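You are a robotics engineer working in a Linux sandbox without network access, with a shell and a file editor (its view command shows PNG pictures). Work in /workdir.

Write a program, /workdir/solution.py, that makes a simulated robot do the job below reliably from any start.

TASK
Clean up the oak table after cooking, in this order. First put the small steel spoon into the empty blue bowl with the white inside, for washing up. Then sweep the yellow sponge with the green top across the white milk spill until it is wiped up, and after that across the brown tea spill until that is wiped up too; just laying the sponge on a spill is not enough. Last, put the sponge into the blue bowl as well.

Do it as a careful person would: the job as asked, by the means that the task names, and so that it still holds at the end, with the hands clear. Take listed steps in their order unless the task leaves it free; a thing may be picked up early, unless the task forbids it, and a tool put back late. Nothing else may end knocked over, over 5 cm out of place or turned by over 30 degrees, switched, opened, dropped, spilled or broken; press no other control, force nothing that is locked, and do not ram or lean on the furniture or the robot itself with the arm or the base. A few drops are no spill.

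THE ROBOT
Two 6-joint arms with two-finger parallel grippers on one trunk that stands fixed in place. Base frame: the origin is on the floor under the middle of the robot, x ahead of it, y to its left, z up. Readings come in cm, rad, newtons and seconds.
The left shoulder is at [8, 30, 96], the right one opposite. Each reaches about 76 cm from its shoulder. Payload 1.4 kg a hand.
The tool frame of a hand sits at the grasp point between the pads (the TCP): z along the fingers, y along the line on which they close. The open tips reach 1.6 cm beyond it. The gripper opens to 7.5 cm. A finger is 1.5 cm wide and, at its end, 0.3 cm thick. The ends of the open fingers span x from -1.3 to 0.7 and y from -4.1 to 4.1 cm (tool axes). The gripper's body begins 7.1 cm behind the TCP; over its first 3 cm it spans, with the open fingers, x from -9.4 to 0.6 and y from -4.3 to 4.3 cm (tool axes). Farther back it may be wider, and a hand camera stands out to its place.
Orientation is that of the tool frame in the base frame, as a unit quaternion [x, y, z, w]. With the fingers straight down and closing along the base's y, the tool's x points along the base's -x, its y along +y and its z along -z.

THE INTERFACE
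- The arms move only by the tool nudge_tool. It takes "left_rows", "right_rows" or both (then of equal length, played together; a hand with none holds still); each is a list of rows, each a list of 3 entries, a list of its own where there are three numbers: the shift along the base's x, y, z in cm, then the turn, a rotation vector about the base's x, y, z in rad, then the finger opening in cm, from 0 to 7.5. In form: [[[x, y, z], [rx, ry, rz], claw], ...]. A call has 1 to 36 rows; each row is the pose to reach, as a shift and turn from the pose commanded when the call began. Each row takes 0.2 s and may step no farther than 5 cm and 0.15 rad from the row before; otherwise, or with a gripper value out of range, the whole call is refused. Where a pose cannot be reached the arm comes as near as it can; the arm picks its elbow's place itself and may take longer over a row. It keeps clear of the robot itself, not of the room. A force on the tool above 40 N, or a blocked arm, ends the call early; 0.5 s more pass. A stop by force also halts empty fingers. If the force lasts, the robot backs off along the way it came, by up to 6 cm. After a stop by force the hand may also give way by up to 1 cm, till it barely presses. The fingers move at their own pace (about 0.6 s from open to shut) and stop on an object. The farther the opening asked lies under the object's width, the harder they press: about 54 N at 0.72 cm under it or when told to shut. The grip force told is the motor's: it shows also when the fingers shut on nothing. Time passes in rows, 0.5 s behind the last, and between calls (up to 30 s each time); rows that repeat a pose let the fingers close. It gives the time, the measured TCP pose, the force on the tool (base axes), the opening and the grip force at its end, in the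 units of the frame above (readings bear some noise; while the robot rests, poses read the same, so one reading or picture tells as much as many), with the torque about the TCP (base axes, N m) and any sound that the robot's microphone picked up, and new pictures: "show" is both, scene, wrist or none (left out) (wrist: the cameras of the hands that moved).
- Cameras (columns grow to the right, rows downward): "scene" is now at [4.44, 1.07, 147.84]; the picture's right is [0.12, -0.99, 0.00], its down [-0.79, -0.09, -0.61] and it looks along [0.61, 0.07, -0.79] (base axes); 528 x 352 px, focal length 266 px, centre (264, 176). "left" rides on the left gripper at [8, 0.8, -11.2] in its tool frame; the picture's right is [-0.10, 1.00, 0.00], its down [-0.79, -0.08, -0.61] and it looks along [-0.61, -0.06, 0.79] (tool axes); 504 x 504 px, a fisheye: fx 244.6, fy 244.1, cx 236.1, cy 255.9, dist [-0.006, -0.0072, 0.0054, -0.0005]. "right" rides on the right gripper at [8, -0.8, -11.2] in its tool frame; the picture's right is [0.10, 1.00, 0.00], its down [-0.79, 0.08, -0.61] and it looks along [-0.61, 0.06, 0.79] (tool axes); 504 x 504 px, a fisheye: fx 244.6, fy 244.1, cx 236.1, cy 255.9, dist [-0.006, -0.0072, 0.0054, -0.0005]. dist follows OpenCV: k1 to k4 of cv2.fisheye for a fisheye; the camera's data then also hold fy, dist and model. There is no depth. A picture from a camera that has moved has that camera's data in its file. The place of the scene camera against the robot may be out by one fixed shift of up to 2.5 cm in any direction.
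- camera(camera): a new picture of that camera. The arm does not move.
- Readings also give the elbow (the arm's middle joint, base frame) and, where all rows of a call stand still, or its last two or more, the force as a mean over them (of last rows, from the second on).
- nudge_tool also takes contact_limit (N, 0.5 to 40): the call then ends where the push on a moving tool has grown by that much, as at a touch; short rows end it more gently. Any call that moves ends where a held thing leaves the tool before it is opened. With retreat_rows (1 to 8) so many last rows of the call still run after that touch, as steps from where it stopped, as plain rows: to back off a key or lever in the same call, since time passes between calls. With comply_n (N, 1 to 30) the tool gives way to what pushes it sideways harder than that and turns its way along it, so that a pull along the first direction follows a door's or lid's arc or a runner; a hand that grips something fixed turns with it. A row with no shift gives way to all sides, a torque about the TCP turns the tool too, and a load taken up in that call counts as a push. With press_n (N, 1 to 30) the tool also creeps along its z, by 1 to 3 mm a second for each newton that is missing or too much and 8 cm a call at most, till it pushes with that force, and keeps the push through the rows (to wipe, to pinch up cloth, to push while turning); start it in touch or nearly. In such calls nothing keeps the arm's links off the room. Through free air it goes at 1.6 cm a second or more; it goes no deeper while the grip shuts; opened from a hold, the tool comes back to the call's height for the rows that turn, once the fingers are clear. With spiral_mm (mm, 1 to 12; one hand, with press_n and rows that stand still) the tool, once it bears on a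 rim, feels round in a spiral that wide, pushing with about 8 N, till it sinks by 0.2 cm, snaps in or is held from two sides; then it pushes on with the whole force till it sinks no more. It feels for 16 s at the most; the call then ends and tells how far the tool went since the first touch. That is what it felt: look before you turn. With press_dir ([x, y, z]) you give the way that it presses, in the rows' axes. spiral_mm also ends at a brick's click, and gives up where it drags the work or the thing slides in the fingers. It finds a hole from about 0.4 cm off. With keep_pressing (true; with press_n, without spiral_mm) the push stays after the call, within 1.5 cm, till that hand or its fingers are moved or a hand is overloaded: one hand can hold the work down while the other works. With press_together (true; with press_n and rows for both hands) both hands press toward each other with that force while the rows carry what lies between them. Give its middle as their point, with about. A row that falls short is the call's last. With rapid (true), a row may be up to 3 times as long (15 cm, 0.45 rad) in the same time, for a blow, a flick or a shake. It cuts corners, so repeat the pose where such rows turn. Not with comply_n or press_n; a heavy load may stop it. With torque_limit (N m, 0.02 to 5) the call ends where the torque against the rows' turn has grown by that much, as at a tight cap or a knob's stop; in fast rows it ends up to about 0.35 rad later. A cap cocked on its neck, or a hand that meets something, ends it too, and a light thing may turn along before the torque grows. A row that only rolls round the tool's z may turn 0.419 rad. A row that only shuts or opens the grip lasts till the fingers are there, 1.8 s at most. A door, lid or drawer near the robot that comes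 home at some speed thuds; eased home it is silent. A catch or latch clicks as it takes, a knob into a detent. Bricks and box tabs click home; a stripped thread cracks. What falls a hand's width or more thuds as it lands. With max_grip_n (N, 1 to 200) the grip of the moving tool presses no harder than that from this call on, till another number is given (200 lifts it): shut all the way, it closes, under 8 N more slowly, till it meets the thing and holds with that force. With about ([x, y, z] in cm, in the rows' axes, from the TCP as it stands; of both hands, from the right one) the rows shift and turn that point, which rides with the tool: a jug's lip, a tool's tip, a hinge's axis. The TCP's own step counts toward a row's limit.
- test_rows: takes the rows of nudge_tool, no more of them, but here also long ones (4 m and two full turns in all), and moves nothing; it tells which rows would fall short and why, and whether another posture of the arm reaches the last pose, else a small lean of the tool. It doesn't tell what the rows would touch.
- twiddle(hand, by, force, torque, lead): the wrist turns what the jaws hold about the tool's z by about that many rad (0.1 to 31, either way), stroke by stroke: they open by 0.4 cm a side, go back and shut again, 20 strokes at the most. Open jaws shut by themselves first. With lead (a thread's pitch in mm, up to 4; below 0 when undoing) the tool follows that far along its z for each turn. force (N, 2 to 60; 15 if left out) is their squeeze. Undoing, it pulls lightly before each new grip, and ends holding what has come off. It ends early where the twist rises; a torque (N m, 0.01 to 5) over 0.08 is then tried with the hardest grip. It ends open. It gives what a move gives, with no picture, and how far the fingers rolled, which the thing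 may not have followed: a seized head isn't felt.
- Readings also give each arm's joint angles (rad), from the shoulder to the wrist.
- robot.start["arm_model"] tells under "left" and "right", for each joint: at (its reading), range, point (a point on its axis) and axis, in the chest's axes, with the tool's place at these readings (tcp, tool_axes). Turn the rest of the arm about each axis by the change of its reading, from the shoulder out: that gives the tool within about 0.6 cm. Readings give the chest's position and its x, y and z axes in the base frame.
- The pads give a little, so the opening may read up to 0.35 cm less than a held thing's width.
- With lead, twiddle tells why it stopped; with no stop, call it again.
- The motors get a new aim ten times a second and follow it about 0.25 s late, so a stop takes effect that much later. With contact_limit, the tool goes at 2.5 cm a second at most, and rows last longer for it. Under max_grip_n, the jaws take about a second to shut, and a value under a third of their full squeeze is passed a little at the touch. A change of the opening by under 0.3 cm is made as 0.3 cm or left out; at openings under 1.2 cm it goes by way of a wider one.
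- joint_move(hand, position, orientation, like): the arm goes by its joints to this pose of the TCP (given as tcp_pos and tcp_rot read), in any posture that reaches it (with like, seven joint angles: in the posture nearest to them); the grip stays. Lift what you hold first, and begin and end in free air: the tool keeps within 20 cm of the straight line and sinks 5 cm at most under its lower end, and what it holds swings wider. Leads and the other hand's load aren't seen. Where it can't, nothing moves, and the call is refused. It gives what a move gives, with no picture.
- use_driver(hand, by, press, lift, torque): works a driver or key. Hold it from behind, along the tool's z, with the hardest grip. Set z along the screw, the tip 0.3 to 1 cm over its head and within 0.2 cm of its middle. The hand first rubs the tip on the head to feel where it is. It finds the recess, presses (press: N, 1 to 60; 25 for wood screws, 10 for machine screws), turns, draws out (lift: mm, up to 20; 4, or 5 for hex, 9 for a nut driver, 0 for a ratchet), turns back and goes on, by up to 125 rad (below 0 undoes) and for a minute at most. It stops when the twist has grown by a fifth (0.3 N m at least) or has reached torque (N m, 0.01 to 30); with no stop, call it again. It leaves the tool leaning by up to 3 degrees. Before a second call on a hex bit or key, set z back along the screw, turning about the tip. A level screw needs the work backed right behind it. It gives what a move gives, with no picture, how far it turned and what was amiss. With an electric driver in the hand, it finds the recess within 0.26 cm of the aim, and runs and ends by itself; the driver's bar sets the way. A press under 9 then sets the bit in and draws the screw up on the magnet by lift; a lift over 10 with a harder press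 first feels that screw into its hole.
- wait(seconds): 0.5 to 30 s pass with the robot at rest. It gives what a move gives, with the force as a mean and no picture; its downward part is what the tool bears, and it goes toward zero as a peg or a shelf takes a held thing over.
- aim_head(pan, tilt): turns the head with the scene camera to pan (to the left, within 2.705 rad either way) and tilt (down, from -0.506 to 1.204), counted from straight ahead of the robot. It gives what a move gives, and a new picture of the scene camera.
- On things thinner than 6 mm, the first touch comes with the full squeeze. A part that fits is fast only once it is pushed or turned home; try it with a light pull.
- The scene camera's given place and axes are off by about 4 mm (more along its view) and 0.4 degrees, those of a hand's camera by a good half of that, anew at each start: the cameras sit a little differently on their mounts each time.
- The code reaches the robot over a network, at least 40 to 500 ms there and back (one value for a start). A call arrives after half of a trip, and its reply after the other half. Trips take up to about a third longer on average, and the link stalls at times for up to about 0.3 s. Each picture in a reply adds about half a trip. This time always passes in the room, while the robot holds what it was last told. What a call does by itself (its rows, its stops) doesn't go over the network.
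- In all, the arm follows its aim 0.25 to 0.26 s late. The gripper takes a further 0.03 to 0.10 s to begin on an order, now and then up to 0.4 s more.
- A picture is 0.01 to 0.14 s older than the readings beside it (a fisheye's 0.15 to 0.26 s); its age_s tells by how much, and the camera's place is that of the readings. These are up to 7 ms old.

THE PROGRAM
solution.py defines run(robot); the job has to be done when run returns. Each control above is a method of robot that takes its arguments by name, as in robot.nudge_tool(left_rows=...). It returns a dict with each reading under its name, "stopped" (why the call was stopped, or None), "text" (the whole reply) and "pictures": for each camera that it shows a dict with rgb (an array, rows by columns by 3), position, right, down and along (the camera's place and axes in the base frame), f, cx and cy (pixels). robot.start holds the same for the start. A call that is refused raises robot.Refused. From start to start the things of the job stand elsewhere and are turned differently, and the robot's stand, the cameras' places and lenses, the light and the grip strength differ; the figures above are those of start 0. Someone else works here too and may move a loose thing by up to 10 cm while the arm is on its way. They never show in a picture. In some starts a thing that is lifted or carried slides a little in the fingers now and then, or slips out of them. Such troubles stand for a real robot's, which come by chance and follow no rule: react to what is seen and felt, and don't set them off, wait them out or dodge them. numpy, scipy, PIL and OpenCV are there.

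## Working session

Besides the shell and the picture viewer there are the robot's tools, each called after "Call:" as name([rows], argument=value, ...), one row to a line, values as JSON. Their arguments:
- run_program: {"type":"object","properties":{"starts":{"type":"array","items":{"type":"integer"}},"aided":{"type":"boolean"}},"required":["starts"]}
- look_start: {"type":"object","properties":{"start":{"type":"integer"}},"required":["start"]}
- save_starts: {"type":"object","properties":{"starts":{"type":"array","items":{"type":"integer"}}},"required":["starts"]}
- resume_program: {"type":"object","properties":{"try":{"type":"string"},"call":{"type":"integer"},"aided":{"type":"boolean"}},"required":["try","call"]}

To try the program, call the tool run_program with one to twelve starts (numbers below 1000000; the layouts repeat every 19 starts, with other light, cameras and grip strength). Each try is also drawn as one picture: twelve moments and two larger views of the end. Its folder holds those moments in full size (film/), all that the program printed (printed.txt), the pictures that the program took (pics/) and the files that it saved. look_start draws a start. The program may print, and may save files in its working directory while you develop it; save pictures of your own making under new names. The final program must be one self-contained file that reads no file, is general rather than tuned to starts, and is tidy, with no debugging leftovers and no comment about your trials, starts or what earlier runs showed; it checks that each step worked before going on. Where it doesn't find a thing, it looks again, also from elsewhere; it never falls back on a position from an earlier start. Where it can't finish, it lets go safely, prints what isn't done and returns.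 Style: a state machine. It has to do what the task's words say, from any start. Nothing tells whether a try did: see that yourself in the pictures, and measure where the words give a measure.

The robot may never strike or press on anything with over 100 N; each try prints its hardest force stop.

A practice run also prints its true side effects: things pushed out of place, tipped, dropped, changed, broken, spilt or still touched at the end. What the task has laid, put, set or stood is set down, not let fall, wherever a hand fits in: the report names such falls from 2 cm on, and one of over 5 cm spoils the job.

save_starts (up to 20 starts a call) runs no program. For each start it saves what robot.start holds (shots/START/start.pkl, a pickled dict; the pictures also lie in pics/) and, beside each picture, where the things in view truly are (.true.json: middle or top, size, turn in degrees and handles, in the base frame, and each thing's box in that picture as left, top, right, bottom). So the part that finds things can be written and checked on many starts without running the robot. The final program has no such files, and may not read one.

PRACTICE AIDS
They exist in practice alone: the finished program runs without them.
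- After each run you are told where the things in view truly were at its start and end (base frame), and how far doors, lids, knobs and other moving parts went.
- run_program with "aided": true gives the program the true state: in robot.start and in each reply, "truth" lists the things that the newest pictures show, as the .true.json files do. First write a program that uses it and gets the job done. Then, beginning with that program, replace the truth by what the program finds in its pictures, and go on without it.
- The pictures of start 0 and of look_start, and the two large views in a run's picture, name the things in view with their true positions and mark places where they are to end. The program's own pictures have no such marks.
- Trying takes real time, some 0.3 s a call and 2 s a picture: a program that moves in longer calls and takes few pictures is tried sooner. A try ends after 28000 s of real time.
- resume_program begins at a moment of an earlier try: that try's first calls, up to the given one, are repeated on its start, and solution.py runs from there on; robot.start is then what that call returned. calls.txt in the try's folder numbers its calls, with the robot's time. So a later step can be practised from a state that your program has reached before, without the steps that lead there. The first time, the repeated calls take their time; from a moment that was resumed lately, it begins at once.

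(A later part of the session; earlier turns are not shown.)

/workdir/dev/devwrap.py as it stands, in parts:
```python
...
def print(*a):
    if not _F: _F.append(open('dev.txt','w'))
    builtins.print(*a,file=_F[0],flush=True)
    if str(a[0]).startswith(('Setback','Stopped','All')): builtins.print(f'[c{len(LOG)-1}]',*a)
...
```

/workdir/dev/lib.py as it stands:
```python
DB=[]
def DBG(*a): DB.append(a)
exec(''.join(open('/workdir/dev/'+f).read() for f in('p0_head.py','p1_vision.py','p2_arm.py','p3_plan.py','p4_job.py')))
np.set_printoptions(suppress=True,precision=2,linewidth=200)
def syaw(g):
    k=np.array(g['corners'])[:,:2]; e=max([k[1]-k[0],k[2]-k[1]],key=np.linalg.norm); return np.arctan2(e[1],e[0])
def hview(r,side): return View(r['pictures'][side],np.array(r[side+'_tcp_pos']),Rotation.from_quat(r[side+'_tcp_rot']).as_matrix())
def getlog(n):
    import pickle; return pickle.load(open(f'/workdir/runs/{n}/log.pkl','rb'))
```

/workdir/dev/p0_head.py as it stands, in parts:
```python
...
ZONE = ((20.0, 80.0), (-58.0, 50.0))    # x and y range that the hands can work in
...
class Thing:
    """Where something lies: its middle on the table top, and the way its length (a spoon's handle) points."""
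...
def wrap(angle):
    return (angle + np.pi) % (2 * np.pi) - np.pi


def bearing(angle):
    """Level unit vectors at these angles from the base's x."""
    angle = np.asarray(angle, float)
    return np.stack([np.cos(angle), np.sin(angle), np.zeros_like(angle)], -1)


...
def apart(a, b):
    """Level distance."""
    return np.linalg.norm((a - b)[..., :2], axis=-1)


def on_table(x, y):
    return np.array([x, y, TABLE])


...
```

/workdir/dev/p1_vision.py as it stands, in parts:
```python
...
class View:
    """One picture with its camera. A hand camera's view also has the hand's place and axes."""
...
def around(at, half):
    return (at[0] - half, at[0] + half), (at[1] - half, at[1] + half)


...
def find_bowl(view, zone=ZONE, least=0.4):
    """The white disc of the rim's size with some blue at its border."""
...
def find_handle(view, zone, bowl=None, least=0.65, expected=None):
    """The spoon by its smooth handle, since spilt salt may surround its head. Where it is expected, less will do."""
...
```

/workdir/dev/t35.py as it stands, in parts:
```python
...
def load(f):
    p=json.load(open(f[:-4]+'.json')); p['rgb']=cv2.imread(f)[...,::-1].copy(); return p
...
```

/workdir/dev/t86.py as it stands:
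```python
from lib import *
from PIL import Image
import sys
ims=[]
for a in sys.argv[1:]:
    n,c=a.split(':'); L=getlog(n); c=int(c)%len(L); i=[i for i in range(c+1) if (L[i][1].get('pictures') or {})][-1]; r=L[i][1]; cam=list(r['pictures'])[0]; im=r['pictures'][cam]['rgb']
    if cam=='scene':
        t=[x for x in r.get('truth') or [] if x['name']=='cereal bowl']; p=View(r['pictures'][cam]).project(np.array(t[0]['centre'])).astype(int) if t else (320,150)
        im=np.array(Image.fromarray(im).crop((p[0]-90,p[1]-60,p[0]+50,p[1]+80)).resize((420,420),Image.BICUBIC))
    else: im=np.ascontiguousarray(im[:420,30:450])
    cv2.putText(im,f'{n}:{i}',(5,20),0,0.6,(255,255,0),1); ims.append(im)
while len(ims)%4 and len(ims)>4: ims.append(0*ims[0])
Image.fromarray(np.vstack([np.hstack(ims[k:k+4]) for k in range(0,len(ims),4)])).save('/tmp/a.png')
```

Call:
run_program(starts=[211,216,218,223,224,225,226,227,228,229,230,231], aided=true)

```text
start 211: the program ran to its end; ended at 129 s after 65 calls; force stops 0; side effects: sponge was laid on the spill, not wiped over it; picture: runs/055_start211/film.png
truly, at the start (base frame, cm): steel spice spoon middle [42.7, -1.5, 85.6], turned -88.0 degrees; cereal bowl middle [54.5, -30.2, 88.4], turned 159.0 degrees; sponge middle [44.7, 24.4, 86.6]; wooden tikki presser middle [73.0, -43.5, 90.8], turned -90.0 degrees; long dried red chilli middle [78.9, -21.5, 85.5], turned -90.0 degrees; salt cup middle [70.6, 45.2, 86.8], turned -90.0 degrees; red chilli powder cup middle [74.0, 38.3, 86.8], turned -90.0 degrees
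truly, at the end (base frame, cm): steel spice spoon middle [51.8, -30.1, 89.5], turned -175.0 degrees; cereal bowl middle [54.5, -30.2, 88.4], turned 159.0 degrees; sponge middle [44.7, 24.4, 86.6]
[c18] Setback: the spoon was dropped by the harness.
[c65] All is done.

start 216: the program ran to its end; ended at 115 s after 48 calls; force stops 0; side effects: sponge was laid on the spill, not wiped over it; picture: runs/055_start216/film.png
truly, at the start (base frame, cm): steel spice spoon middle [33.6, -15.2, 85.6], turned -82.0 degrees; cereal bowl middle [49.5, -13.8, 88.4], turned 71.0 degrees; sponge middle [40.4, 10.6, 86.6]; red chilli powder cup middle [64.0, 38.3, 86.8], turned -90.0 degrees; salt cup middle [60.6, 45.2, 86.8], turned -90.0 degrees; wooden tikki presser middle [63.0, -43.5, 90.8], turned -90.0 degrees; long dried red chilli middle [68.9, -21.5, 85.5], turned -90.0 degrees; round steel masala box middle [66.1, 44.3, 86.7], turned -90.0 degrees; coriander powder cup middle [70.7, 39.6, 86.8], turned -90.0 degrees; turmeric cup middle [64.8, 51.1, 86.8], turned -90.0 degrees; dry mango powder cup middle [70.6, 47.0, 86.8], turned -90.0 degrees; curled dried red chilli middle [79.3, -21.4, 85.7], turned -90.0 degrees; round wooden board middle [68.0, -61.0, 86.0], turned -70.0 degrees; boiled round knobbed arbi middle [77.5, 9.2, 88.4]; leaf-shaped steel bowl middle [78.0, 9.8, 87.6], turned -90.0 degrees; boiled oval cream arbi middle [80.3, 13.4, 87.1]
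truly, at the end (base frame, cm): steel spice spoon middle [46.5, -15.0, 89.7], turned -159.0 degrees; cereal bowl middle [49.5, -13.8, 88.4], turned 71.0 degrees; sponge middle [40.4, 10.6, 86.6]; salt cup middle [60.6, 45.2, 86.8], turned -90.0 degrees; wooden tikki presser middle [63.0, -43.5, 90.8], turned -90.0 degrees; red chilli powder cup middle [64.0, 38.3, 86.8], turned -90.0 degrees; turmeric cup middle [64.8, 51.1, 86.8], turned -90.0 degrees; round steel masala box middle [66.1, 44.3, 86.7], turned -90.0 degrees
[c16] Setback: the spoon was dropped by the harness.
[c48] All is done.

start 218: the program ran to its end; ended at 145 s after 67 calls; force stops 0; side effects: sponge was laid on the spill, not wiped over it; picture: runs/055_start218/film.png
truly, at the start (base frame, cm): steel spice spoon middle [34.1, -3.1, 85.6], turned -117.0 degrees; cereal bowl middle [52.0, -23.8, 88.4], turned 175.0 degrees; sponge middle [31.8, 11.8, 86.6]; red chilli powder cup middle [64.0, 38.3, 86.8], turned -90.0 degrees; salt cup middle [60.6, 45.2, 86.8], turned -90.0 degrees; round steel masala box middle [66.1, 44.3, 86.7], turned -90.0 degrees; coriander powder cup middle [70.7, 39.6, 86.8], turned -90.0 degrees; turmeric cup middle [64.8, 51.1, 86.8], turned -90.0 degrees; wooden tikki presser middle [63.0, -43.5, 90.8], turned -90.0 degrees; dry mango powder cup middle [70.6, 47.0, 86.8], turned -90.0 degrees; long dried red chilli middle [68.9, -21.5, 85.5], turned -90.0 degrees; boiled round knobbed arbi middle [77.5, 9.2, 88.4]; leaf-shaped steel bowl middle [78.0, 9.8, 87.6], turned -90.0 degrees; boiled oval cream arbi middle [80.3, 13.4, 87.1]; boiled long tapered arbi middle [79.6, 11.0, 86.5]
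truly, at the end (base frame, cm): steel spice spoon middle [47.9, -24.5, 89.9], turned -169.0 degrees; cereal bowl middle [52.0, -23.8, 88.4], turned 175.0 degrees; sponge middle [31.8, 11.8, 86.6]; salt cup middle [60.6, 45.2, 86.8], turned -90.0 degrees; wooden tikki presser middle [63.0, -43.5, 90.8], turned -90.0 degrees; red chilli powder cup middle [64.0, 38.3, 86.8], turned -90.0 degrees; turmeric cup middle [64.8, 51.1, 86.8], turned -90.0 degrees; round steel masala box middle [66.1, 44.3, 86.7], turned -90.0 degrees
[c17] Setback: the spoon was dropped by the harness.
[c67] All is done.

start 223: the program ran to its end; ended at 665 s after 149 calls; force stops 0; side effects: sponge was laid on the spill, not wiped over it; picture: runs/055_start223/film.png
truly, at the start (base frame, cm): steel spice spoon middle [38.2, -5.5, 85.6], turned -146.0 degrees; cereal bowl middle [51.7, -32.5, 88.4], turned 101.0 degrees; sponge middle [39.6, 17.0, 86.6]; salt cup middle [60.6, 40.2, 86.8], turned -90.0 degrees; red chilli powder cup middle [64.0, 33.3, 86.8], turned -90.0 degrees; round steel masala box middle [66.1, 39.3, 86.7], turned -90.0 degrees; turmeric cup middle [64.8, 46.1, 86.8], turned -90.0 degrees; coriander powder cup middle [70.7, 34.6, 86.8], turned -90.0 degrees; dry mango powder cup middle [70.6, 42.0, 86.8], turned -90.0 degrees; wooden tikki presser middle [63.0, -48.5, 90.8], turned -90.0 degrees; long dried red chilli middle [68.9, -26.5, 85.5], turned -90.0 degrees; hob's higher key middle [75.0, 57.5, 90.8], slid to -0.0 (shut 0.0, open 0.2)
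truly, at the end (base frame, cm): steel spice spoon middle [48.8, -25.7, 85.6], turned 179.0 degrees; cereal bowl middle [51.7, -32.5, 88.4], turned 101.0 degrees; sponge middle [39.6, 17.0, 86.6]; salt cup middle [60.6, 40.2, 86.8], turned -90.0 degrees; wooden tikki presser middle [63.0, -48.5, 90.8], turned -90.0 degrees; turmeric cup middle [64.8, 46.1, 86.8], turned -90.0 degrees; red chilli powder cup middle [64.0, 33.3, 86.8], turned -90.0 degrees; round steel masala box middle [66.1, 39.3, 86.7], turned -90.0 degrees
truly, parts that move: hob's higher key slides from 0 (shut) to 2 (open) mm: -0 at the start, -0 to -0 on the way, -0 at the end
[c18] Setback: the spoon was dropped by the harness.
[c34] Setback: the spoon no longer lies well for this hold.
[c50] Setback: the right hand does not see the spoon.
[c66] Setback: the spoon no longer lies well for this hold.
[c82] Setback: the right hand does not see the spoon.
[c99] Setback: the right hand does not see the spoon.
[c117] Setback: the right hand does not see the spoon.
[c135] Setback: the right hand does not see the spoon.
[c149] Stopped, since there were too many attempts to put the spoon into the bowl. Not done: put the spoon into the bowl; wipe up the milk; wipe up the tea; put the sponge into the bowl.

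start 224: the program ran to its end; ended at 201 s after 73 calls; force stops 0; side effects: sponge was laid on the spill, not wiped over it; picture: runs/055_start224/film.png
truly, at the start (base frame, cm): steel spice spoon middle [34.2, -5.9, 85.6], turned -81.0 degrees; cereal bowl middle [59.9, -25.7, 88.4], turned 93.0 degrees; sponge middle [45.7, 21.2, 86.6]; salt cup middle [65.6, 40.2, 86.8], turned -90.0 degrees; red chilli powder cup middle [69.0, 33.3, 86.8], turned -90.0 degrees; round steel masala box middle [71.1, 39.3, 86.7], turned -90.0 degrees; wooden tikki presser middle [68.0, -48.5, 90.8], turned -90.0 degrees; long dried red chilli middle [73.9, -26.5, 85.5], turned -90.0 degrees; turmeric cup middle [69.8, 46.1, 86.8], turned -90.0 degrees; coriander powder cup middle [75.7, 34.6, 86.8], turned -90.0 degrees; dry mango powder cup middle [75.6, 42.0, 86.8], turned -90.0 degrees
truly, at the end (base frame, cm): steel spice spoon middle [57.0, -13.4, 85.6], turned -175.0 degrees; cereal bowl middle [59.9, -25.7, 88.4], turned 93.0 degrees; sponge middle [45.7, 21.2, 86.6]; salt cup middle [65.6, 40.2, 86.8], turned -90.0 degrees; wooden tikki presser middle [68.0, -48.5, 90.8], turned -90.0 degrees
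[c21] Setback: the spoon was dropped by the harness.
[c73] Stopped, since the spoon cannot be found. Not done: put the spoon into the bowl; wipe up the milk; wipe up the tea; put the sponge into the bowl.

start 225: the program ran to its end; ended at 163 s after 59 calls; force stops 0; side effects: sponge was laid on the spill, not wiped over it; picture: runs/055_start225/film.png
truly, at the start (base frame, cm): steel spice spoon middle [41.9, -7.7, 85.6], turned 108.0 degrees; cereal bowl middle [49.6, -30.2, 88.4], turned 36.0 degrees; sponge middle [47.7, 24.0, 86.6]; salt cup middle [70.6, 45.2, 86.8], turned -90.0 degrees; red chilli powder cup middle [74.0, 38.3, 86.8], turned -90.0 degrees; round steel masala box middle [76.1, 44.3, 86.7], turned -90.0 degrees; turmeric cup middle [74.8, 51.1, 86.8], turned -90.0 degrees; coriander powder cup middle [80.7, 39.6, 86.8], turned -90.0 degrees; dry mango powder cup middle [80.6, 47.0, 86.8], turned -90.0 degrees; wooden tikki presser middle [73.0, -43.5, 90.8], turned -90.0 degrees
truly, at the end (base frame, cm): steel spice spoon middle [52.9, -30.2, 89.7], turned -3.0 degrees; cereal bowl middle [49.6, -30.2, 88.4], turned 36.0 degrees; sponge middle [47.7, 24.0, 86.6]
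[c20] Setback: the spoon was dropped by the harness.
[c59] All is done.

start 226: the program ran to its end; ended at 243 s after 103 calls; force stops 0; side effects: sponge was laid on the spill, not wiped over it; picture: runs/055_start226/film.png
truly, at the start (base frame, cm): steel spice spoon middle [62.1, -11.0, 85.6], turned -2.0 degrees; cereal bowl middle [49.2, -25.5, 88.4], turned -9.0 degrees; sponge middle [40.8, 3.7, 86.6]; salt cup middle [70.6, 40.2, 86.8], turned -90.0 degrees; red chilli powder cup middle [74.0, 33.3, 86.8], turned -90.0 degrees; round steel masala box middle [76.1, 39.3, 86.7], turned -90.0 degrees; turmeric cup middle [74.8, 46.1, 86.8], turned -90.0 degrees; coriander powder cup middle [80.7, 34.6, 86.8], turned -90.0 degrees; dry mango powder cup middle [80.6, 42.0, 86.8], turned -90.0 degrees
truly, at the end (base frame, cm): steel spice spoon middle [52.3, -24.9, 89.6], turned 12.0 degrees; cereal bowl middle [49.2, -25.5, 88.4], turned -8.0 degrees; sponge middle [40.8, 3.7, 86.6]
[c17] Setback: the spoon was dropped by the harness.
[c25] Setback: the spoon no longer lies well for this hold.
[c103] All is done.

start 227: the program ran to its end; ended at 57 s after 20 calls; force stops 0; side effects: sponge was laid on the spill, not wiped over it; picture: runs/055_start227/film.png
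truly, at the start (base frame, cm): steel spice spoon middle [35.1, 4.2, 85.6], turned 78.0 degrees; cereal bowl middle [46.8, -42.5, 88.4], turned -61.0 degrees; sponge middle [47.6, -5.5, 86.6]; salt cup middle [65.6, 35.2, 86.8], turned -90.0 degrees; red chilli powder cup middle [69.0, 28.3, 86.8], turned -90.0 degrees; round steel masala box middle [71.1, 34.3, 86.7], turned -90.0 degrees; turmeric cup middle [69.8, 41.1, 86.8], turned -90.0 degrees; coriander powder cup middle [75.7, 29.6, 86.8], turned -90.0 degrees; dry mango powder cup middle [75.6, 37.0, 86.8], turned -90.0 degrees; long dried red chilli middle [73.9, -31.5, 85.5], turned -90.0 degrees; wooden tikki presser middle [68.0, -53.5, 90.8], turned -90.0 degrees
truly, at the end (base frame, cm): steel spice spoon middle [49.7, -40.6, 89.7], turned 13.0 degrees; cereal bowl middle [46.8, -42.5, 88.4], turned -61.0 degrees; sponge middle [47.6, -5.5, 86.6]; salt cup middle [65.6, 35.2, 86.8], turned -90.0 degrees; wooden tikki presser middle [68.0, -53.5, 90.8], turned -90.0 degrees
[c18] Setback: the spoon was dropped by the harness.
[c20] All is done.

start 228: the program ran to its end; ended at 187 s after 72 calls; force stops 0; side effects: sponge was laid on the spill, not wiped over it; picture: runs/055_start228/film.png
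truly, at the start (base frame, cm): steel spice spoon middle [43.5, 3.7, 85.6], turned 16.0 degrees; cereal bowl middle [50.5, -25.2, 88.4], turned -78.0 degrees; sponge middle [48.3, 24.6, 86.6]; salt cup middle [70.6, 45.2, 86.8], turned -90.0 degrees; red chilli powder cup middle [74.0, 38.3, 86.8], turned -90.0 degrees; round steel masala box middle [76.1, 44.3, 86.7], turned -90.0 degrees; turmeric cup middle [74.8, 51.1, 86.8], turned -90.0 degrees; coriander powder cup middle [80.7, 39.6, 86.8], turned -90.0 degrees; dry mango powder cup middle [80.6, 47.0, 86.8], turned -90.0 degrees; wooden tikki presser middle [73.0, -43.5, 90.8], turned -90.0 degrees
truly, at the end (base frame, cm): steel spice spoon middle [47.6, -25.6, 89.6], turned -175.0 degrees; cereal bowl middle [50.5, -25.2, 88.4], turned -78.0 degrees; sponge middle [48.3, 24.6, 86.6]
[c17] Setback: the spoon was dropped by the harness.
[c72] All is done.

start 229: the program ran to its end; ended at 54 s after 19 calls; force stops 0; side effects: sponge was laid on the spill, not wiped over it; picture: runs/055_start229/film.png
truly, at the start (base frame, cm): steel spice spoon middle [42.8, -6.2, 85.6], turned -39.0 degrees; cereal bowl middle [51.2, -28.6, 88.4], turned -109.0 degrees; sponge middle [33.8, 10.6, 86.6]; salt cup middle [60.6, 40.2, 86.8], turned -90.0 degrees; red chilli powder cup middle [64.0, 33.3, 86.8], turned -90.0 degrees; round steel masala box middle [66.1, 39.3, 86.7], turned -90.0 degrees; turmeric cup middle [64.8, 46.1, 86.8], turned -90.0 degrees; coriander powder cup middle [70.7, 34.6, 86.8], turned -90.0 degrees; dry mango powder cup middle [70.6, 42.0, 86.8], turned -90.0 degrees; wooden tikki presser middle [63.0, -48.5, 90.8], turned -90.0 degrees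; long dried red chilli middle [68.9, -26.5, 85.5], turned -90.0 degrees; boiled plump grey arbi middle [74.7, 3.4, 86.7]; hob's higher key middle [75.0, 57.5, 90.8], slid to -0.0 (shut 0.0, open 0.2)
truly, at the end (base frame, cm): steel spice spoon middle [50.4, -23.4, 92.4], turned -4.0 degrees; cereal bowl middle [51.2, -28.6, 88.4], turned -109.0 degrees; sponge middle [33.8, 10.6, 86.6]; salt cup middle [60.6, 40.2, 86.8], turned -90.0 degrees; wooden tikki presser middle [63.0, -48.5, 90.8], turned -90.0 degrees; turmeric cup middle [64.8, 46.1, 86.8], turned -90.0 degrees; red chilli powder cup middle [64.0, 33.3, 86.8], turned -90.0 degrees; round steel masala box middle [66.1, 39.3, 86.7], turned -90.0 degrees
truly, parts that move: hob's higher key slides from 0 (shut) to 2 (open) mm: -0 at the start, -0 to -0 on the way, -0 at the end
[c17] Setback: the spoon was dropped by the harness.
[c19] All is done.

start 230: the program ran to its end; ended at 94 s after 47 calls; force stops 0; side effects: sponge was laid on the spill, not wiped over it; picture: runs/055_start230/film.png
truly, at the start (base frame, cm): steel spice spoon middle [42.7, -1.5, 85.6], turned -88.0 degrees; cereal bowl middle [54.5, -30.2, 88.4], turned 159.0 degrees; sponge middle [44.7, 24.4, 86.6]; wooden tikki presser middle [73.0, -43.5, 90.8], turned -90.0 degrees; long dried red chilli middle [78.9, -21.5, 85.5], turned -90.0 degrees; salt cup middle [70.6, 45.2, 86.8], turned -90.0 degrees; red chilli powder cup middle [74.0, 38.3, 86.8], turned -90.0 degrees
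truly, at the end (base frame, cm): steel spice spoon middle [51.8, -30.1, 89.5], turned -175.0 degrees; cereal bowl middle [54.5, -30.2, 88.4], turned 159.0 degrees; sponge middle [44.7, 24.4, 86.6]
[c17] Setback: the spoon was dropped by the harness.
[c47] All is done.

start 231: the program ran to its end; ended at 138 s after 33 calls; force stops 0; side effects: sponge was laid on the spill, not wiped over it; picture: runs/055_start231/film.png
truly, at the start (base frame, cm): steel spice spoon middle [50.9, -16.4, 85.6], turned -53.0 degrees; cereal bowl middle [51.2, -34.6, 88.4], turned -33.0 degrees; sponge middle [44.0, 5.8, 86.6]; salt cup middle [65.6, 40.2, 86.8], turned -90.0 degrees; red chilli powder cup middle [69.0, 33.3, 86.8], turned -90.0 degrees; round steel masala box middle [71.1, 39.3, 86.7], turned -90.0 degrees; turmeric cup middle [69.8, 46.1, 86.8], turned -90.0 degrees; coriander powder cup middle [75.7, 34.6, 86.8], turned -90.0 degrees; dry mango powder cup middle [75.6, 42.0, 86.8], turned -90.0 degrees; wooden tikki presser middle [68.0, -48.5, 90.8], turned -90.0 degrees; long dried red chilli middle [73.9, -26.5, 85.5], turned -90.0 degrees
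truly, at the end (base frame, cm): steel spice spoon middle [51.0, -18.5, 85.6], turned -48.0 degrees; cereal bowl middle [58.8, -38.0, 88.4], turned -32.0 degrees; sponge middle [44.0, 5.8, 86.6]; salt cup middle [65.6, 40.2, 86.8], turned -90.0 degrees; wooden tikki presser middle [68.0, -48.5, 90.8], turned -90.0 degrees
[c17] Setback: the spoon was dropped by the harness.
[c33] Stopped, since the spoon cannot be found. Not done: put the spoon into the bowl; wipe up the milk; wipe up the tea; put the sponge into the bowl.
```

```bash
cd /workdir; for s in 223 224 229 231; do echo == $s; grep -E "seen spoon|hold |Setback|Stopped|look c|DROP|handle score|spoon score|changed|STATE (survey|rake|grip)" runs/055_start$s/dev.txt | cut -c1-110 | awk '/DROP/{p=1} p' | head -48; done; cd dev;  OMP_NUM_THREADS=1 python t86.py 055_start223:20 055_start223:34 055_start223:50 055_start229:19 055_start224:23 055_start224:58 055_start231:19 055_start231:26
```

```text
== 223
  DROP at row 11 of 18
Setback: the spoon was dropped by the harness.
STATE survey call 18 spoon
  # changed 0.04
  # handle score 0.62
  # spoon score 0.38
  # spoon score 0.43
  # changed 0.05
  # handle score 0.57
  # spoon score 0.41
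  # spoon score 0.5
  # changed 0.05
  # handle score 0.59
  # spoon score 0.47
  # spoon score 0.56
  # changed 0.06
  # handle score 0.55
  # spoon score 0.38
  # spoon score 0.48
  # changed 0.06
  # handle score 0.57
  # spoon score 0.48
  # spoon score 0.5
  # changed 0.59
  # handle score 0.61
  # spoon score 0.24
  # spoon score 0.09
  # changed 0.59
  # handle score 0.54
  # spoon score 0.26
  # spoon score 0.38
  # changed 0.58
  # handle score 0.61
  # spoon score 0.49
  # spoon score 0.7
  seen spoon [ 59.4  -24.26] 336   err [10.6   1.44] z85.6
  hold spoon right turn 5.6 lean 45 along 3.5 skew 0.0 Rake False
  # handle score 0.48
  # spoon score 0.23
  # spoon score 0.65
  look c34 spoon moved 6.1 err [3.01 1.79] z85.6
Setback: the spoon no longer lies well for this hold.
STATE survey call 34 spoon
  # changed 0.06
  # handle score 0.56
  # spoon score 0.4
  # spoon score 0.48
  # changed 0.05
== 224
  DROP at row 15 of 22
Setback: the spoon was dropped by the harness.
STATE survey call 21 spoon
  # changed 0.02
  # handle score 0.75
  seen spoon [ 52.04 -20.09] 202   err [-0.36 -0.69] z85.6
  hold spoon right turn 2.4 lean 45 along 5.0 skew 0.0 Rake False
  # handle score 0.99
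  look c25 spoon moved 3.2 err [ 2.05 -0.68] z85.6
  # handle score 1.07
  look c27 spoon moved 0.2 err [ 2.16 -0.56] z85.6
STATE rake call 29 spoon
STATE survey call 37 spoon
  # changed 0.05
  # handle score 0.68
  seen spoon [ 55.82 -16.08] 204   err [-0.58 -0.08] z85.6
  hold spoon right turn 2.1 lean 45 along 5.0 skew 0.0 Rake False
  # handle score 0.93
  look c41 spoon moved 1.3 err [1.83 0.46] z85.6
  # handle score 0.95
  look c45 spoon moved 0.3 err [2.01 0.18] z85.6
STATE rake call 46 spoon
STATE survey call 54 spoon
  # changed 0.02
  # handle score 0.58
  # spoon score 0.45
  # spoon score 0.55
  # changed 0.05
  # handle score 0.53
  # spoon score 0.45
  # spoon score 0.54
  # changed 0.09
  # handle score 0.62
  # spoon score 0.49
  # spoon score 0.56
  # changed 0.06
  # handle score 0.55
  # spoon score 0.42
  # spoon score 0.48
  # changed 0.1
  # handle score 0.53
  # spoon score 0.47
  # spoon score 0.56
  # changed 0.59
  # handle score 0.44
  # spoon score 0.21
  # spoon score 0.14
  # changed 0.63
== 229
  DROP at row 21 of 35
Setback: the spoon was dropped by the harness.
STATE survey call 17 spoon
  # changed 0.11
  # handle score 0.64
  seen spoon [ 49.72 -29.82] 319  in err [-0.68 -6.42] z92.4
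  hold sponge left turn 3.1 lean 25 along 0.0 skew 0.0 Hold True
== 231
  DROP at row 8 of 27
Setback: the spoon was dropped by the harness.
STATE survey call 17 spoon
  # changed 0.0
  # handle score 0.62
  # spoon score 0.41
  # spoon score 0.41
  # changed 0.01
  # handle score 0.62
  # spoon score 0.44
  # spoon score 0.44
  # changed 0.03
  # handle score 0.6
  # spoon score 0.39
  # spoon score 0.39
  # changed 0.0
  # handle score 0.6
  # spoon score 0.4
  # spoon score 0.4
  # changed 0.02
  # handle score 0.59
  # spoon score 0.43
  # spoon score 0.42
  # changed 0.62
  # handle score 0.5
  # spoon score 0.37
  # spoon score 0.28
  # changed 0.62
  # handle score 0.49
  # spoon score 0.35
  # spoon score 0.27
  # changed 0.84
  # handle score 0.62
  # spoon score 0.46
  # spoon score 0.46
  # changed 0.63
  # handle score 0.63
  # spoon score 0.42
  # spoon score 0.53
Stopped, since the spoon cannot be found. Not done: put the spoon into the bowl; wipe up the milk; wipe up the
```

View /tmp/a.png

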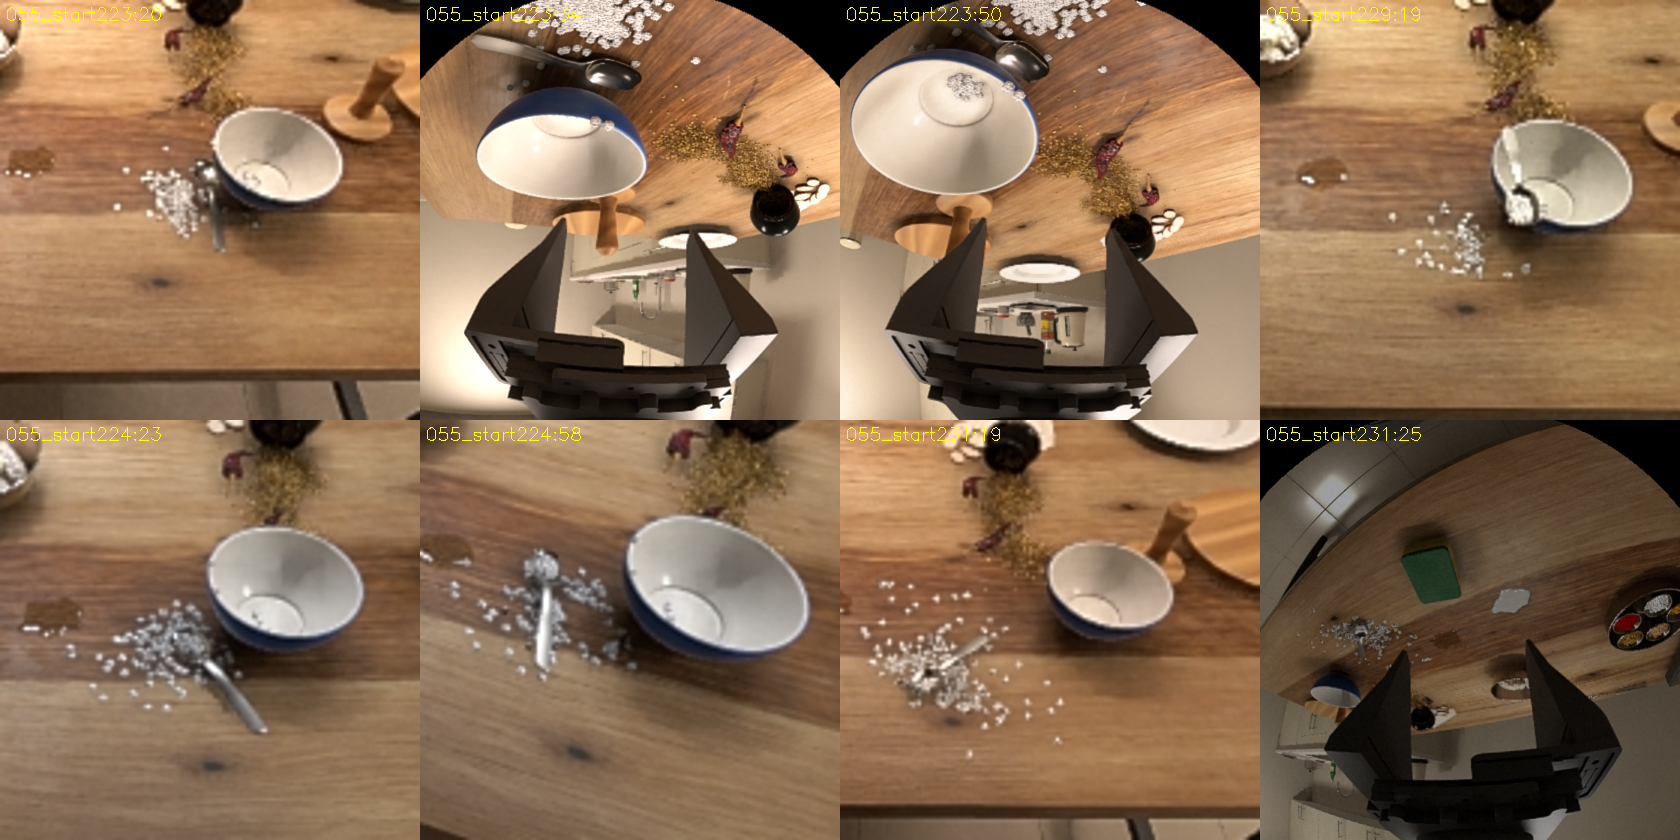

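```bash
cd /workdir/dev; cat sset.py; cat t85.py; cat t70.py; cat t81.py
```

```text
import pickle
H,S=pickle.load(open('/tmp/spoonmeta.pkl','rb')); HI=np.load('/tmp/H.npy',mmap_mode='r'); SI=np.load('/tmp/S.npy',mmap_mode='r')
def hv(i):
    e=H[i]; c=e['cam']; return View({**e['pic'],'rgb':np.array(HI[i])},np.array(e['r'][c+'_tcp_pos']),Rotation.from_quat(e['r'][c+'_tcp_rot']).as_matrix())
def sv(i): return View({**S[i]['pic'],'rgb':np.array(SI[i])})
def errs(e,th):
    d=th.at-e['at']; return d@bearing(e['yaw']),d@bearing(e['yaw']+np.pi/2),np.degrees(wrap(th.yaw-e['yaw']))
from lib import *
exec(open('sset.py').read())
import sys,time
from multiprocessing import Pool
cv2.setNumThreads(1)
def one(i):
    e=S[i]; v=sv(i); DB.clear(); t=time.time()
    f=find_handle(v,ZONE,Thing(e['seen_bowl']))
    if f: f.thing.at=f.thing.at-e['seen_bowl']+e['bowl']
    return (i,DB[-1][1],None if f is None else (*errs(e,f.thing),0,0,0),time.time()-t)
if __name__=='__main__':
    R=Pool(2).map(one,[i for i,e in enumerate(S) if e['run']>='047' or i%2==0 or '207' in e['run']],8)
    pickle.dump(R,open('/tmp/r.pkl','wb'))
import pickle,sys,numpy as np
from collections import Counter
S,H=pickle.load(open('/tmp/spoonmeta.pkl','rb')); R=pickle.load(open(sys.argv[1],'rb'))
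def verdict(f):
    if f is None: return 'none'
    if f[3]>0.2: return 'tilt'
    if abs(f[2])>150: return 'flip'
    if abs(f[0])>3.5 or abs(f[1])>3.5 or abs(f[2])>13: return 'off'
    return 'ok'
for g,sel in(('clean',lambda e:e['run'][:3]<'047'),('047-9',lambda e:'047'<=e['run'][:3]<='049'),('050-1',lambda e:'050'<=e['run'][:3]<='051'),('052',lambda e:e['run'][:3]=='052')):
    print(g,dict(Counter(verdict(r[2]) for r in R if sel(H[r[0]]))))
print('time',np.mean([r[3] for r in R]).round(2),np.max([r[3] for r in R]).round(2))
if len(sys.argv)>2:
  for r in R:
    v=verdict(r[2])
    if v!='ok': e=H[r[0]]; print(r[0],e['run'],e['call'],v,round(float(r[1]),2),None if r[2] is None else np.round(r[2],1).tolist(),'bowl %.0f'%np.linalg.norm(e['at']-e['bowl']))
from lib import *
import sys,time
exec(open('sset.py').read())
from multiprocessing import Pool
cv2.setNumThreads(1)
def one(i):
    e=H[i]; v=hv(i); rng=np.random.default_rng(i); at=e['at']+rng.normal(0,.8,3)*[1,1,0]; yaw=e['yaw']+rng.normal(0,.07); out=[]
    for turn in(0,np.pi):
        DB.clear(); f=find_handle(v,around(at,18),None,Thing(at,yaw+turn))
        if f is None: out.append((DB[-1][1],99,99,99)); continue
        th=f.thing; g=th.at+2.3*bearing(th.yaw)-e['at']-2.3*bearing(e['yaw'])
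        out.append((DB[-1][1],g@bearing(e['yaw']),g@bearing(e['yaw']+np.pi/2),np.degrees(wrap(th.yaw-e['yaw']))))
    return i,np.array(out)
if __name__=='__main__':
    ids=[i for i,e in enumerate(H) if (e['run']>='047' and (i%2==0 or e['run']>'050') or i%6==0) and apart(e['at'],e['bowl'])>10.5]
    R=Pool(2).map(one,ids,8); pickle.dump(R,open('/tmp/rh3.pkl','wb')); A=np.array([r[1] for r in R])
    for k in(0,1):
        a=A[:,k]; none=a[:,1]==99; bad=~none&((np.abs(a[:,2])>2.2)|(np.abs(a[:,3])>14)|(np.abs(a[:,1])>4.5)); print(len(a),'none',none.sum(),'bad',bad.sum(),np.percentile(a[:,0],[1,3,10,50]))
        if k==0:
            for j in np.where(none|bad)[0]: print(ids[j],H[ids[j]]['run'],a[j])
```

```bash
cd /workdir/dev; cat > t93.py <<'E'
# add post-drop scene views of runs 054, 055... to a small labelled set
from lib import *
import glob,pickle,sys
out=[]
for d in sorted(glob.glob('/workdir/runs/05[4-9]_*')+glob.glob('/workdir/runs/06*')):
    n=d.split('/')[-1]
    try: L=getlog(n)
    except Exception: continue
    T={}; last=None; dropped=False; seen=0
    for i,(tag,r) in enumerate(L):
        for t in r.get('truth') or []: T[t['name']]=t
        if tag in('over_bowl','set_down','rake'): dropped=True; side=[s for s in('left','right') if abs(r[s+'_tcp_pos'][1])<43 or r[s+'_tcp_pos'][0]>32]; last=np.array(r[side[0]+'_tcp_pos']) if side else last
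        p=(r.get('pictures') or {}).get('scene')
        if p and dropped and tag=='survey' and 'steel spice spoon' in T and T['steel spice spoon']['centre'][2]<86.5:
            s=T['steel spice spoon']; at=on_table(*s['centre'][:2])
            same=sum(o['run']==n and apart(o['at'],at)<0.5 for o in out)
            if same<5: out.append(dict(run=n,call=i,pic=p,at=at,yaw=np.radians(s['yaw']),bowl=on_table(*T['cereal bowl']['centre'][:2]),last=last))
for e in out:
    f=find_bowl(View(e['pic']),around(e['bowl'],11)); e['seen_bowl']=f.thing.at
pickle.dump(out,open('/tmp/S2.pkl','wb')); print(len(out))
E
cat > t94.py <<'E'
from lib import *
import pickle
S=pickle.load(open('/tmp/S2.pkl','rb'))
from multiprocessing import Pool
cv2.setNumThreads(1)
def one(i):
    e=S[i]; v=View(e['pic']); o=f"{i} {e['run']}:{e['call']} bowl {apart(e['at'],e['bowl']):.0f} "
    for zone in(ZONE,around(e['at']+e['seen_bowl']-e['bowl'],12)):
        DB.clear(); f=find_handle(v,zone,Thing(e['seen_bowl']),-1); th=f.thing; d=th.at-e['seen_bowl']+e['bowl']-e['at']
        o+=f" | {DB[-1][1]:.2f} {d@bearing(e['yaw']):5.1f} {d@bearing(e['yaw']+np.pi/2):5.1f} {np.degrees(wrap(th.yaw-e['yaw'])):4.0f}"
    return o
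print('\n'.join(Pool(2).map(one,range(len(S)))))
E
OMP_NUM_THREADS=1 python t93.py && OMP_NUM_THREADS=1 python t94.py
```

```text
Traceback (most recent call last):
  File "/workdir/dev/t93.py", line 12, in <module>
    if tag in('over_bowl','set_down','rake'): dropped=True; side=[s for s in('left','right') if abs(r[s+'_tcp_pos'][1])<43 or r[s+'_tcp_pos'][0]>32]; last=np.array(r[side[0]+'_tcp_pos']) if side else last
                                                                                                    ~^^^^^^^^^^^^^^
KeyError: 'left_tcp_pos'
```

```bash
cd /workdir/dev; sed -i "s/if tag in('over_bowl','set_down','rake'): dropped/if tag in('over_bowl','set_down','rake') and 'left_tcp_pos' in r: dropped/" t93.py; OMP_NUM_THREADS=1 python t93.py && OMP_NUM_THREADS=1 python t94.py
```

```text
53
0 054_start209:21 bowl 22  | 0.83  -0.2  -0.2    2 | 0.82  -0.2  -0.2    2
1 054_start210:29 bowl 8  | 0.77  -0.2  -0.1    1 | 0.77   0.0  -0.0    1
2 054_start210:46 bowl 10  | 0.75  -0.7  -0.2    1 | 0.75  -0.8  -0.2    0
3 054_start210:62 bowl 12  | 0.80  -0.1  -0.3    2 | 0.80  -0.1  -0.4    2
4 054_start211:19 bowl 13  | 0.86  -0.0   0.7   -8 | 0.86   0.0   0.7   -8
5 054_start211:43 bowl 11  | 0.71  -0.8   0.2   -3 | 0.72  -0.9   0.3   -4
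6 054_start211:62 bowl 10  | 0.72  -0.5   0.4   -3 | 0.73  -0.6   0.3   -2
7 054_start213:20 bowl 11  | 0.74  -0.8   0.9    2 | 0.73  -0.6   0.9    2
8 054_start213:38 bowl 13  | 0.68  -1.0   0.0    3 | 0.69  -1.0   0.4   -2
9 054_start214:20 bowl 19  | 0.66  -0.7   0.1    0 | 0.66  -0.6  -0.1    2
10 054_start215:23 bowl 19  | 0.80  -0.2   0.7   -3 | 0.80  -0.4   0.7   -3
11 054_start216:18 bowl 10  | 0.57  26.8  -4.0   26 | 0.48   0.5   0.7   10
12 054_start218:19 bowl 9  | 0.67  -0.2   1.0   -8 | 0.68  -0.1   0.6   -4
13 054_start219:19 bowl 21  | 0.71  -0.3  -0.0    2 | 0.71  -0.3  -0.0    2
14 054_start219:29 bowl 27  | 0.81  -0.8  -0.5    4 | 0.81  -0.9  -0.5    4
15 054_start220:22 bowl 13  | 0.72  -0.4   0.7    0 | 0.71  -0.3   0.6   -1
16 054_start221:20 bowl 13  | 0.82  -1.0   0.0    2 | 0.82  -1.0   0.2    2
17 054_start222:21 bowl 16  | 0.71   0.1   0.4    1 | 0.71   0.3   0.3    0
18 055_start211:20 bowl 10  | 0.82   0.0   0.5   -3 | 0.83   0.0   0.5   -2
19 055_start211:37 bowl 13  | 0.82  -0.4   0.5   -6 | 0.83  -0.4   0.7   -7
20 055_start216:18 bowl 18  | 0.78  -0.3   0.3    1 | 0.78  -0.3   0.4    0
21 055_start218:19 bowl 13  | 0.76  -0.6   0.6    6 | 0.76  -0.7   0.6    6
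22 055_start218:33 bowl 14  | 0.76  -1.3   0.5   -2 | 0.76  -1.3   0.5   -1
23 055_start223:20 bowl 7  | 0.62 -20.9 -67.2  166 | 0.55  -0.7   0.2    3
24 055_start223:21 bowl 7  | 0.57  23.7  15.4  101 | 0.56  -0.2   0.2    3
25 055_start223:22 bowl 7  | 0.59  23.8  15.0  101 | 0.58   0.1   0.1    5
26 055_start223:23 bowl 7  | 0.55  23.2  16.5   95 | 0.54  -0.5  -0.1    4
27 055_start223:24 bowl 7  | 0.57  23.3  15.3   91 | 0.57  -0.1   0.2    3
28 055_start224:23 bowl 10  | 0.75  -0.6   1.8   -6 | 0.75  -0.4   1.7   -6
29 055_start224:39 bowl 10  | 0.68  -0.7   1.1   -3 | 0.68  -0.8   1.1   -3
30 055_start224:56 bowl 13  | 0.58   0.3   0.7    0 | 0.57   0.5   0.7   -2
31 055_start224:57 bowl 13  | 0.53 -17.5  15.0   76 | 0.55  -4.8 -10.9  -95
32 055_start224:58 bowl 13  | 0.62  -0.1   0.7    0 | 0.62   0.1   0.6    0
33 055_start224:59 bowl 13  | 0.55 -17.5  13.2   86 | 0.53  -4.8 -10.9  -95
34 055_start224:60 bowl 13  | 0.52 -18.4  14.1   84 | 0.49   2.6   0.5   -1
35 055_start225:22 bowl 12  | 0.61   0.3  -0.8    3 | 0.61   0.2  -1.0    5
36 055_start225:23 bowl 12  | 0.64   0.5  -1.0    5 | 0.64   0.3  -1.1    7
37 055_start225:24 bowl 12  | 0.65   0.3  -0.9    6 | 0.64   0.5  -0.6    3
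38 055_start225:25 bowl 12  | 0.56 -25.7  -3.7 -139 | 0.55   0.4  -0.7    2
39 055_start225:26 bowl 12  | 0.61   0.6  -0.7    3 | 0.61   0.5  -0.7    1
40 055_start226:21 bowl 17  | 0.86   0.3  -0.2   -1 | 0.86   0.3  -0.2   -1
41 055_start226:27 bowl 10  | 0.75   0.5  -0.3    1 | 0.75   0.5  -0.3    1
42 055_start226:43 bowl 11  | 0.73   0.2  -0.6    3 | 0.72   0.1  -0.6    3
43 055_start226:59 bowl 11  | 0.73   0.2  -0.8    3 | 0.73   0.1  -0.8    2
44 055_start226:75 bowl 12  | 0.72   0.2  -0.8    5 | 0.72   0.2  -0.9    5
45 055_start228:22 bowl 31  | 0.85   0.7   0.9   -5 | 0.84   0.7   1.2   -9
46 055_start228:45 bowl 30  | 0.80  -0.0   1.3   -4 | 0.80  -0.1   1.2   -4
47 055_start230:19 bowl 23  | 0.83  -0.4   0.6   -4 | 0.83  -0.4   0.6   -4
48 055_start231:19 bowl 21  | 0.62   1.3  -0.1   -1 | 0.63   1.2  -0.0    0
49 055_start231:20 bowl 21  | 0.62   1.2   0.0   -1 | 0.63   1.3  -0.0    0
50 055_start231:21 bowl 21  | 0.60   0.4  -0.0   -2 | 0.60   1.1  -0.2    0
51 055_start231:22 bowl 21  | 0.60   1.1   3.9    5 | 0.60   1.2   3.9    5
52 055_start231:23 bowl 21  | 0.59   1.1  -0.1    3 | 0.60   3.8   0.1   -9
```

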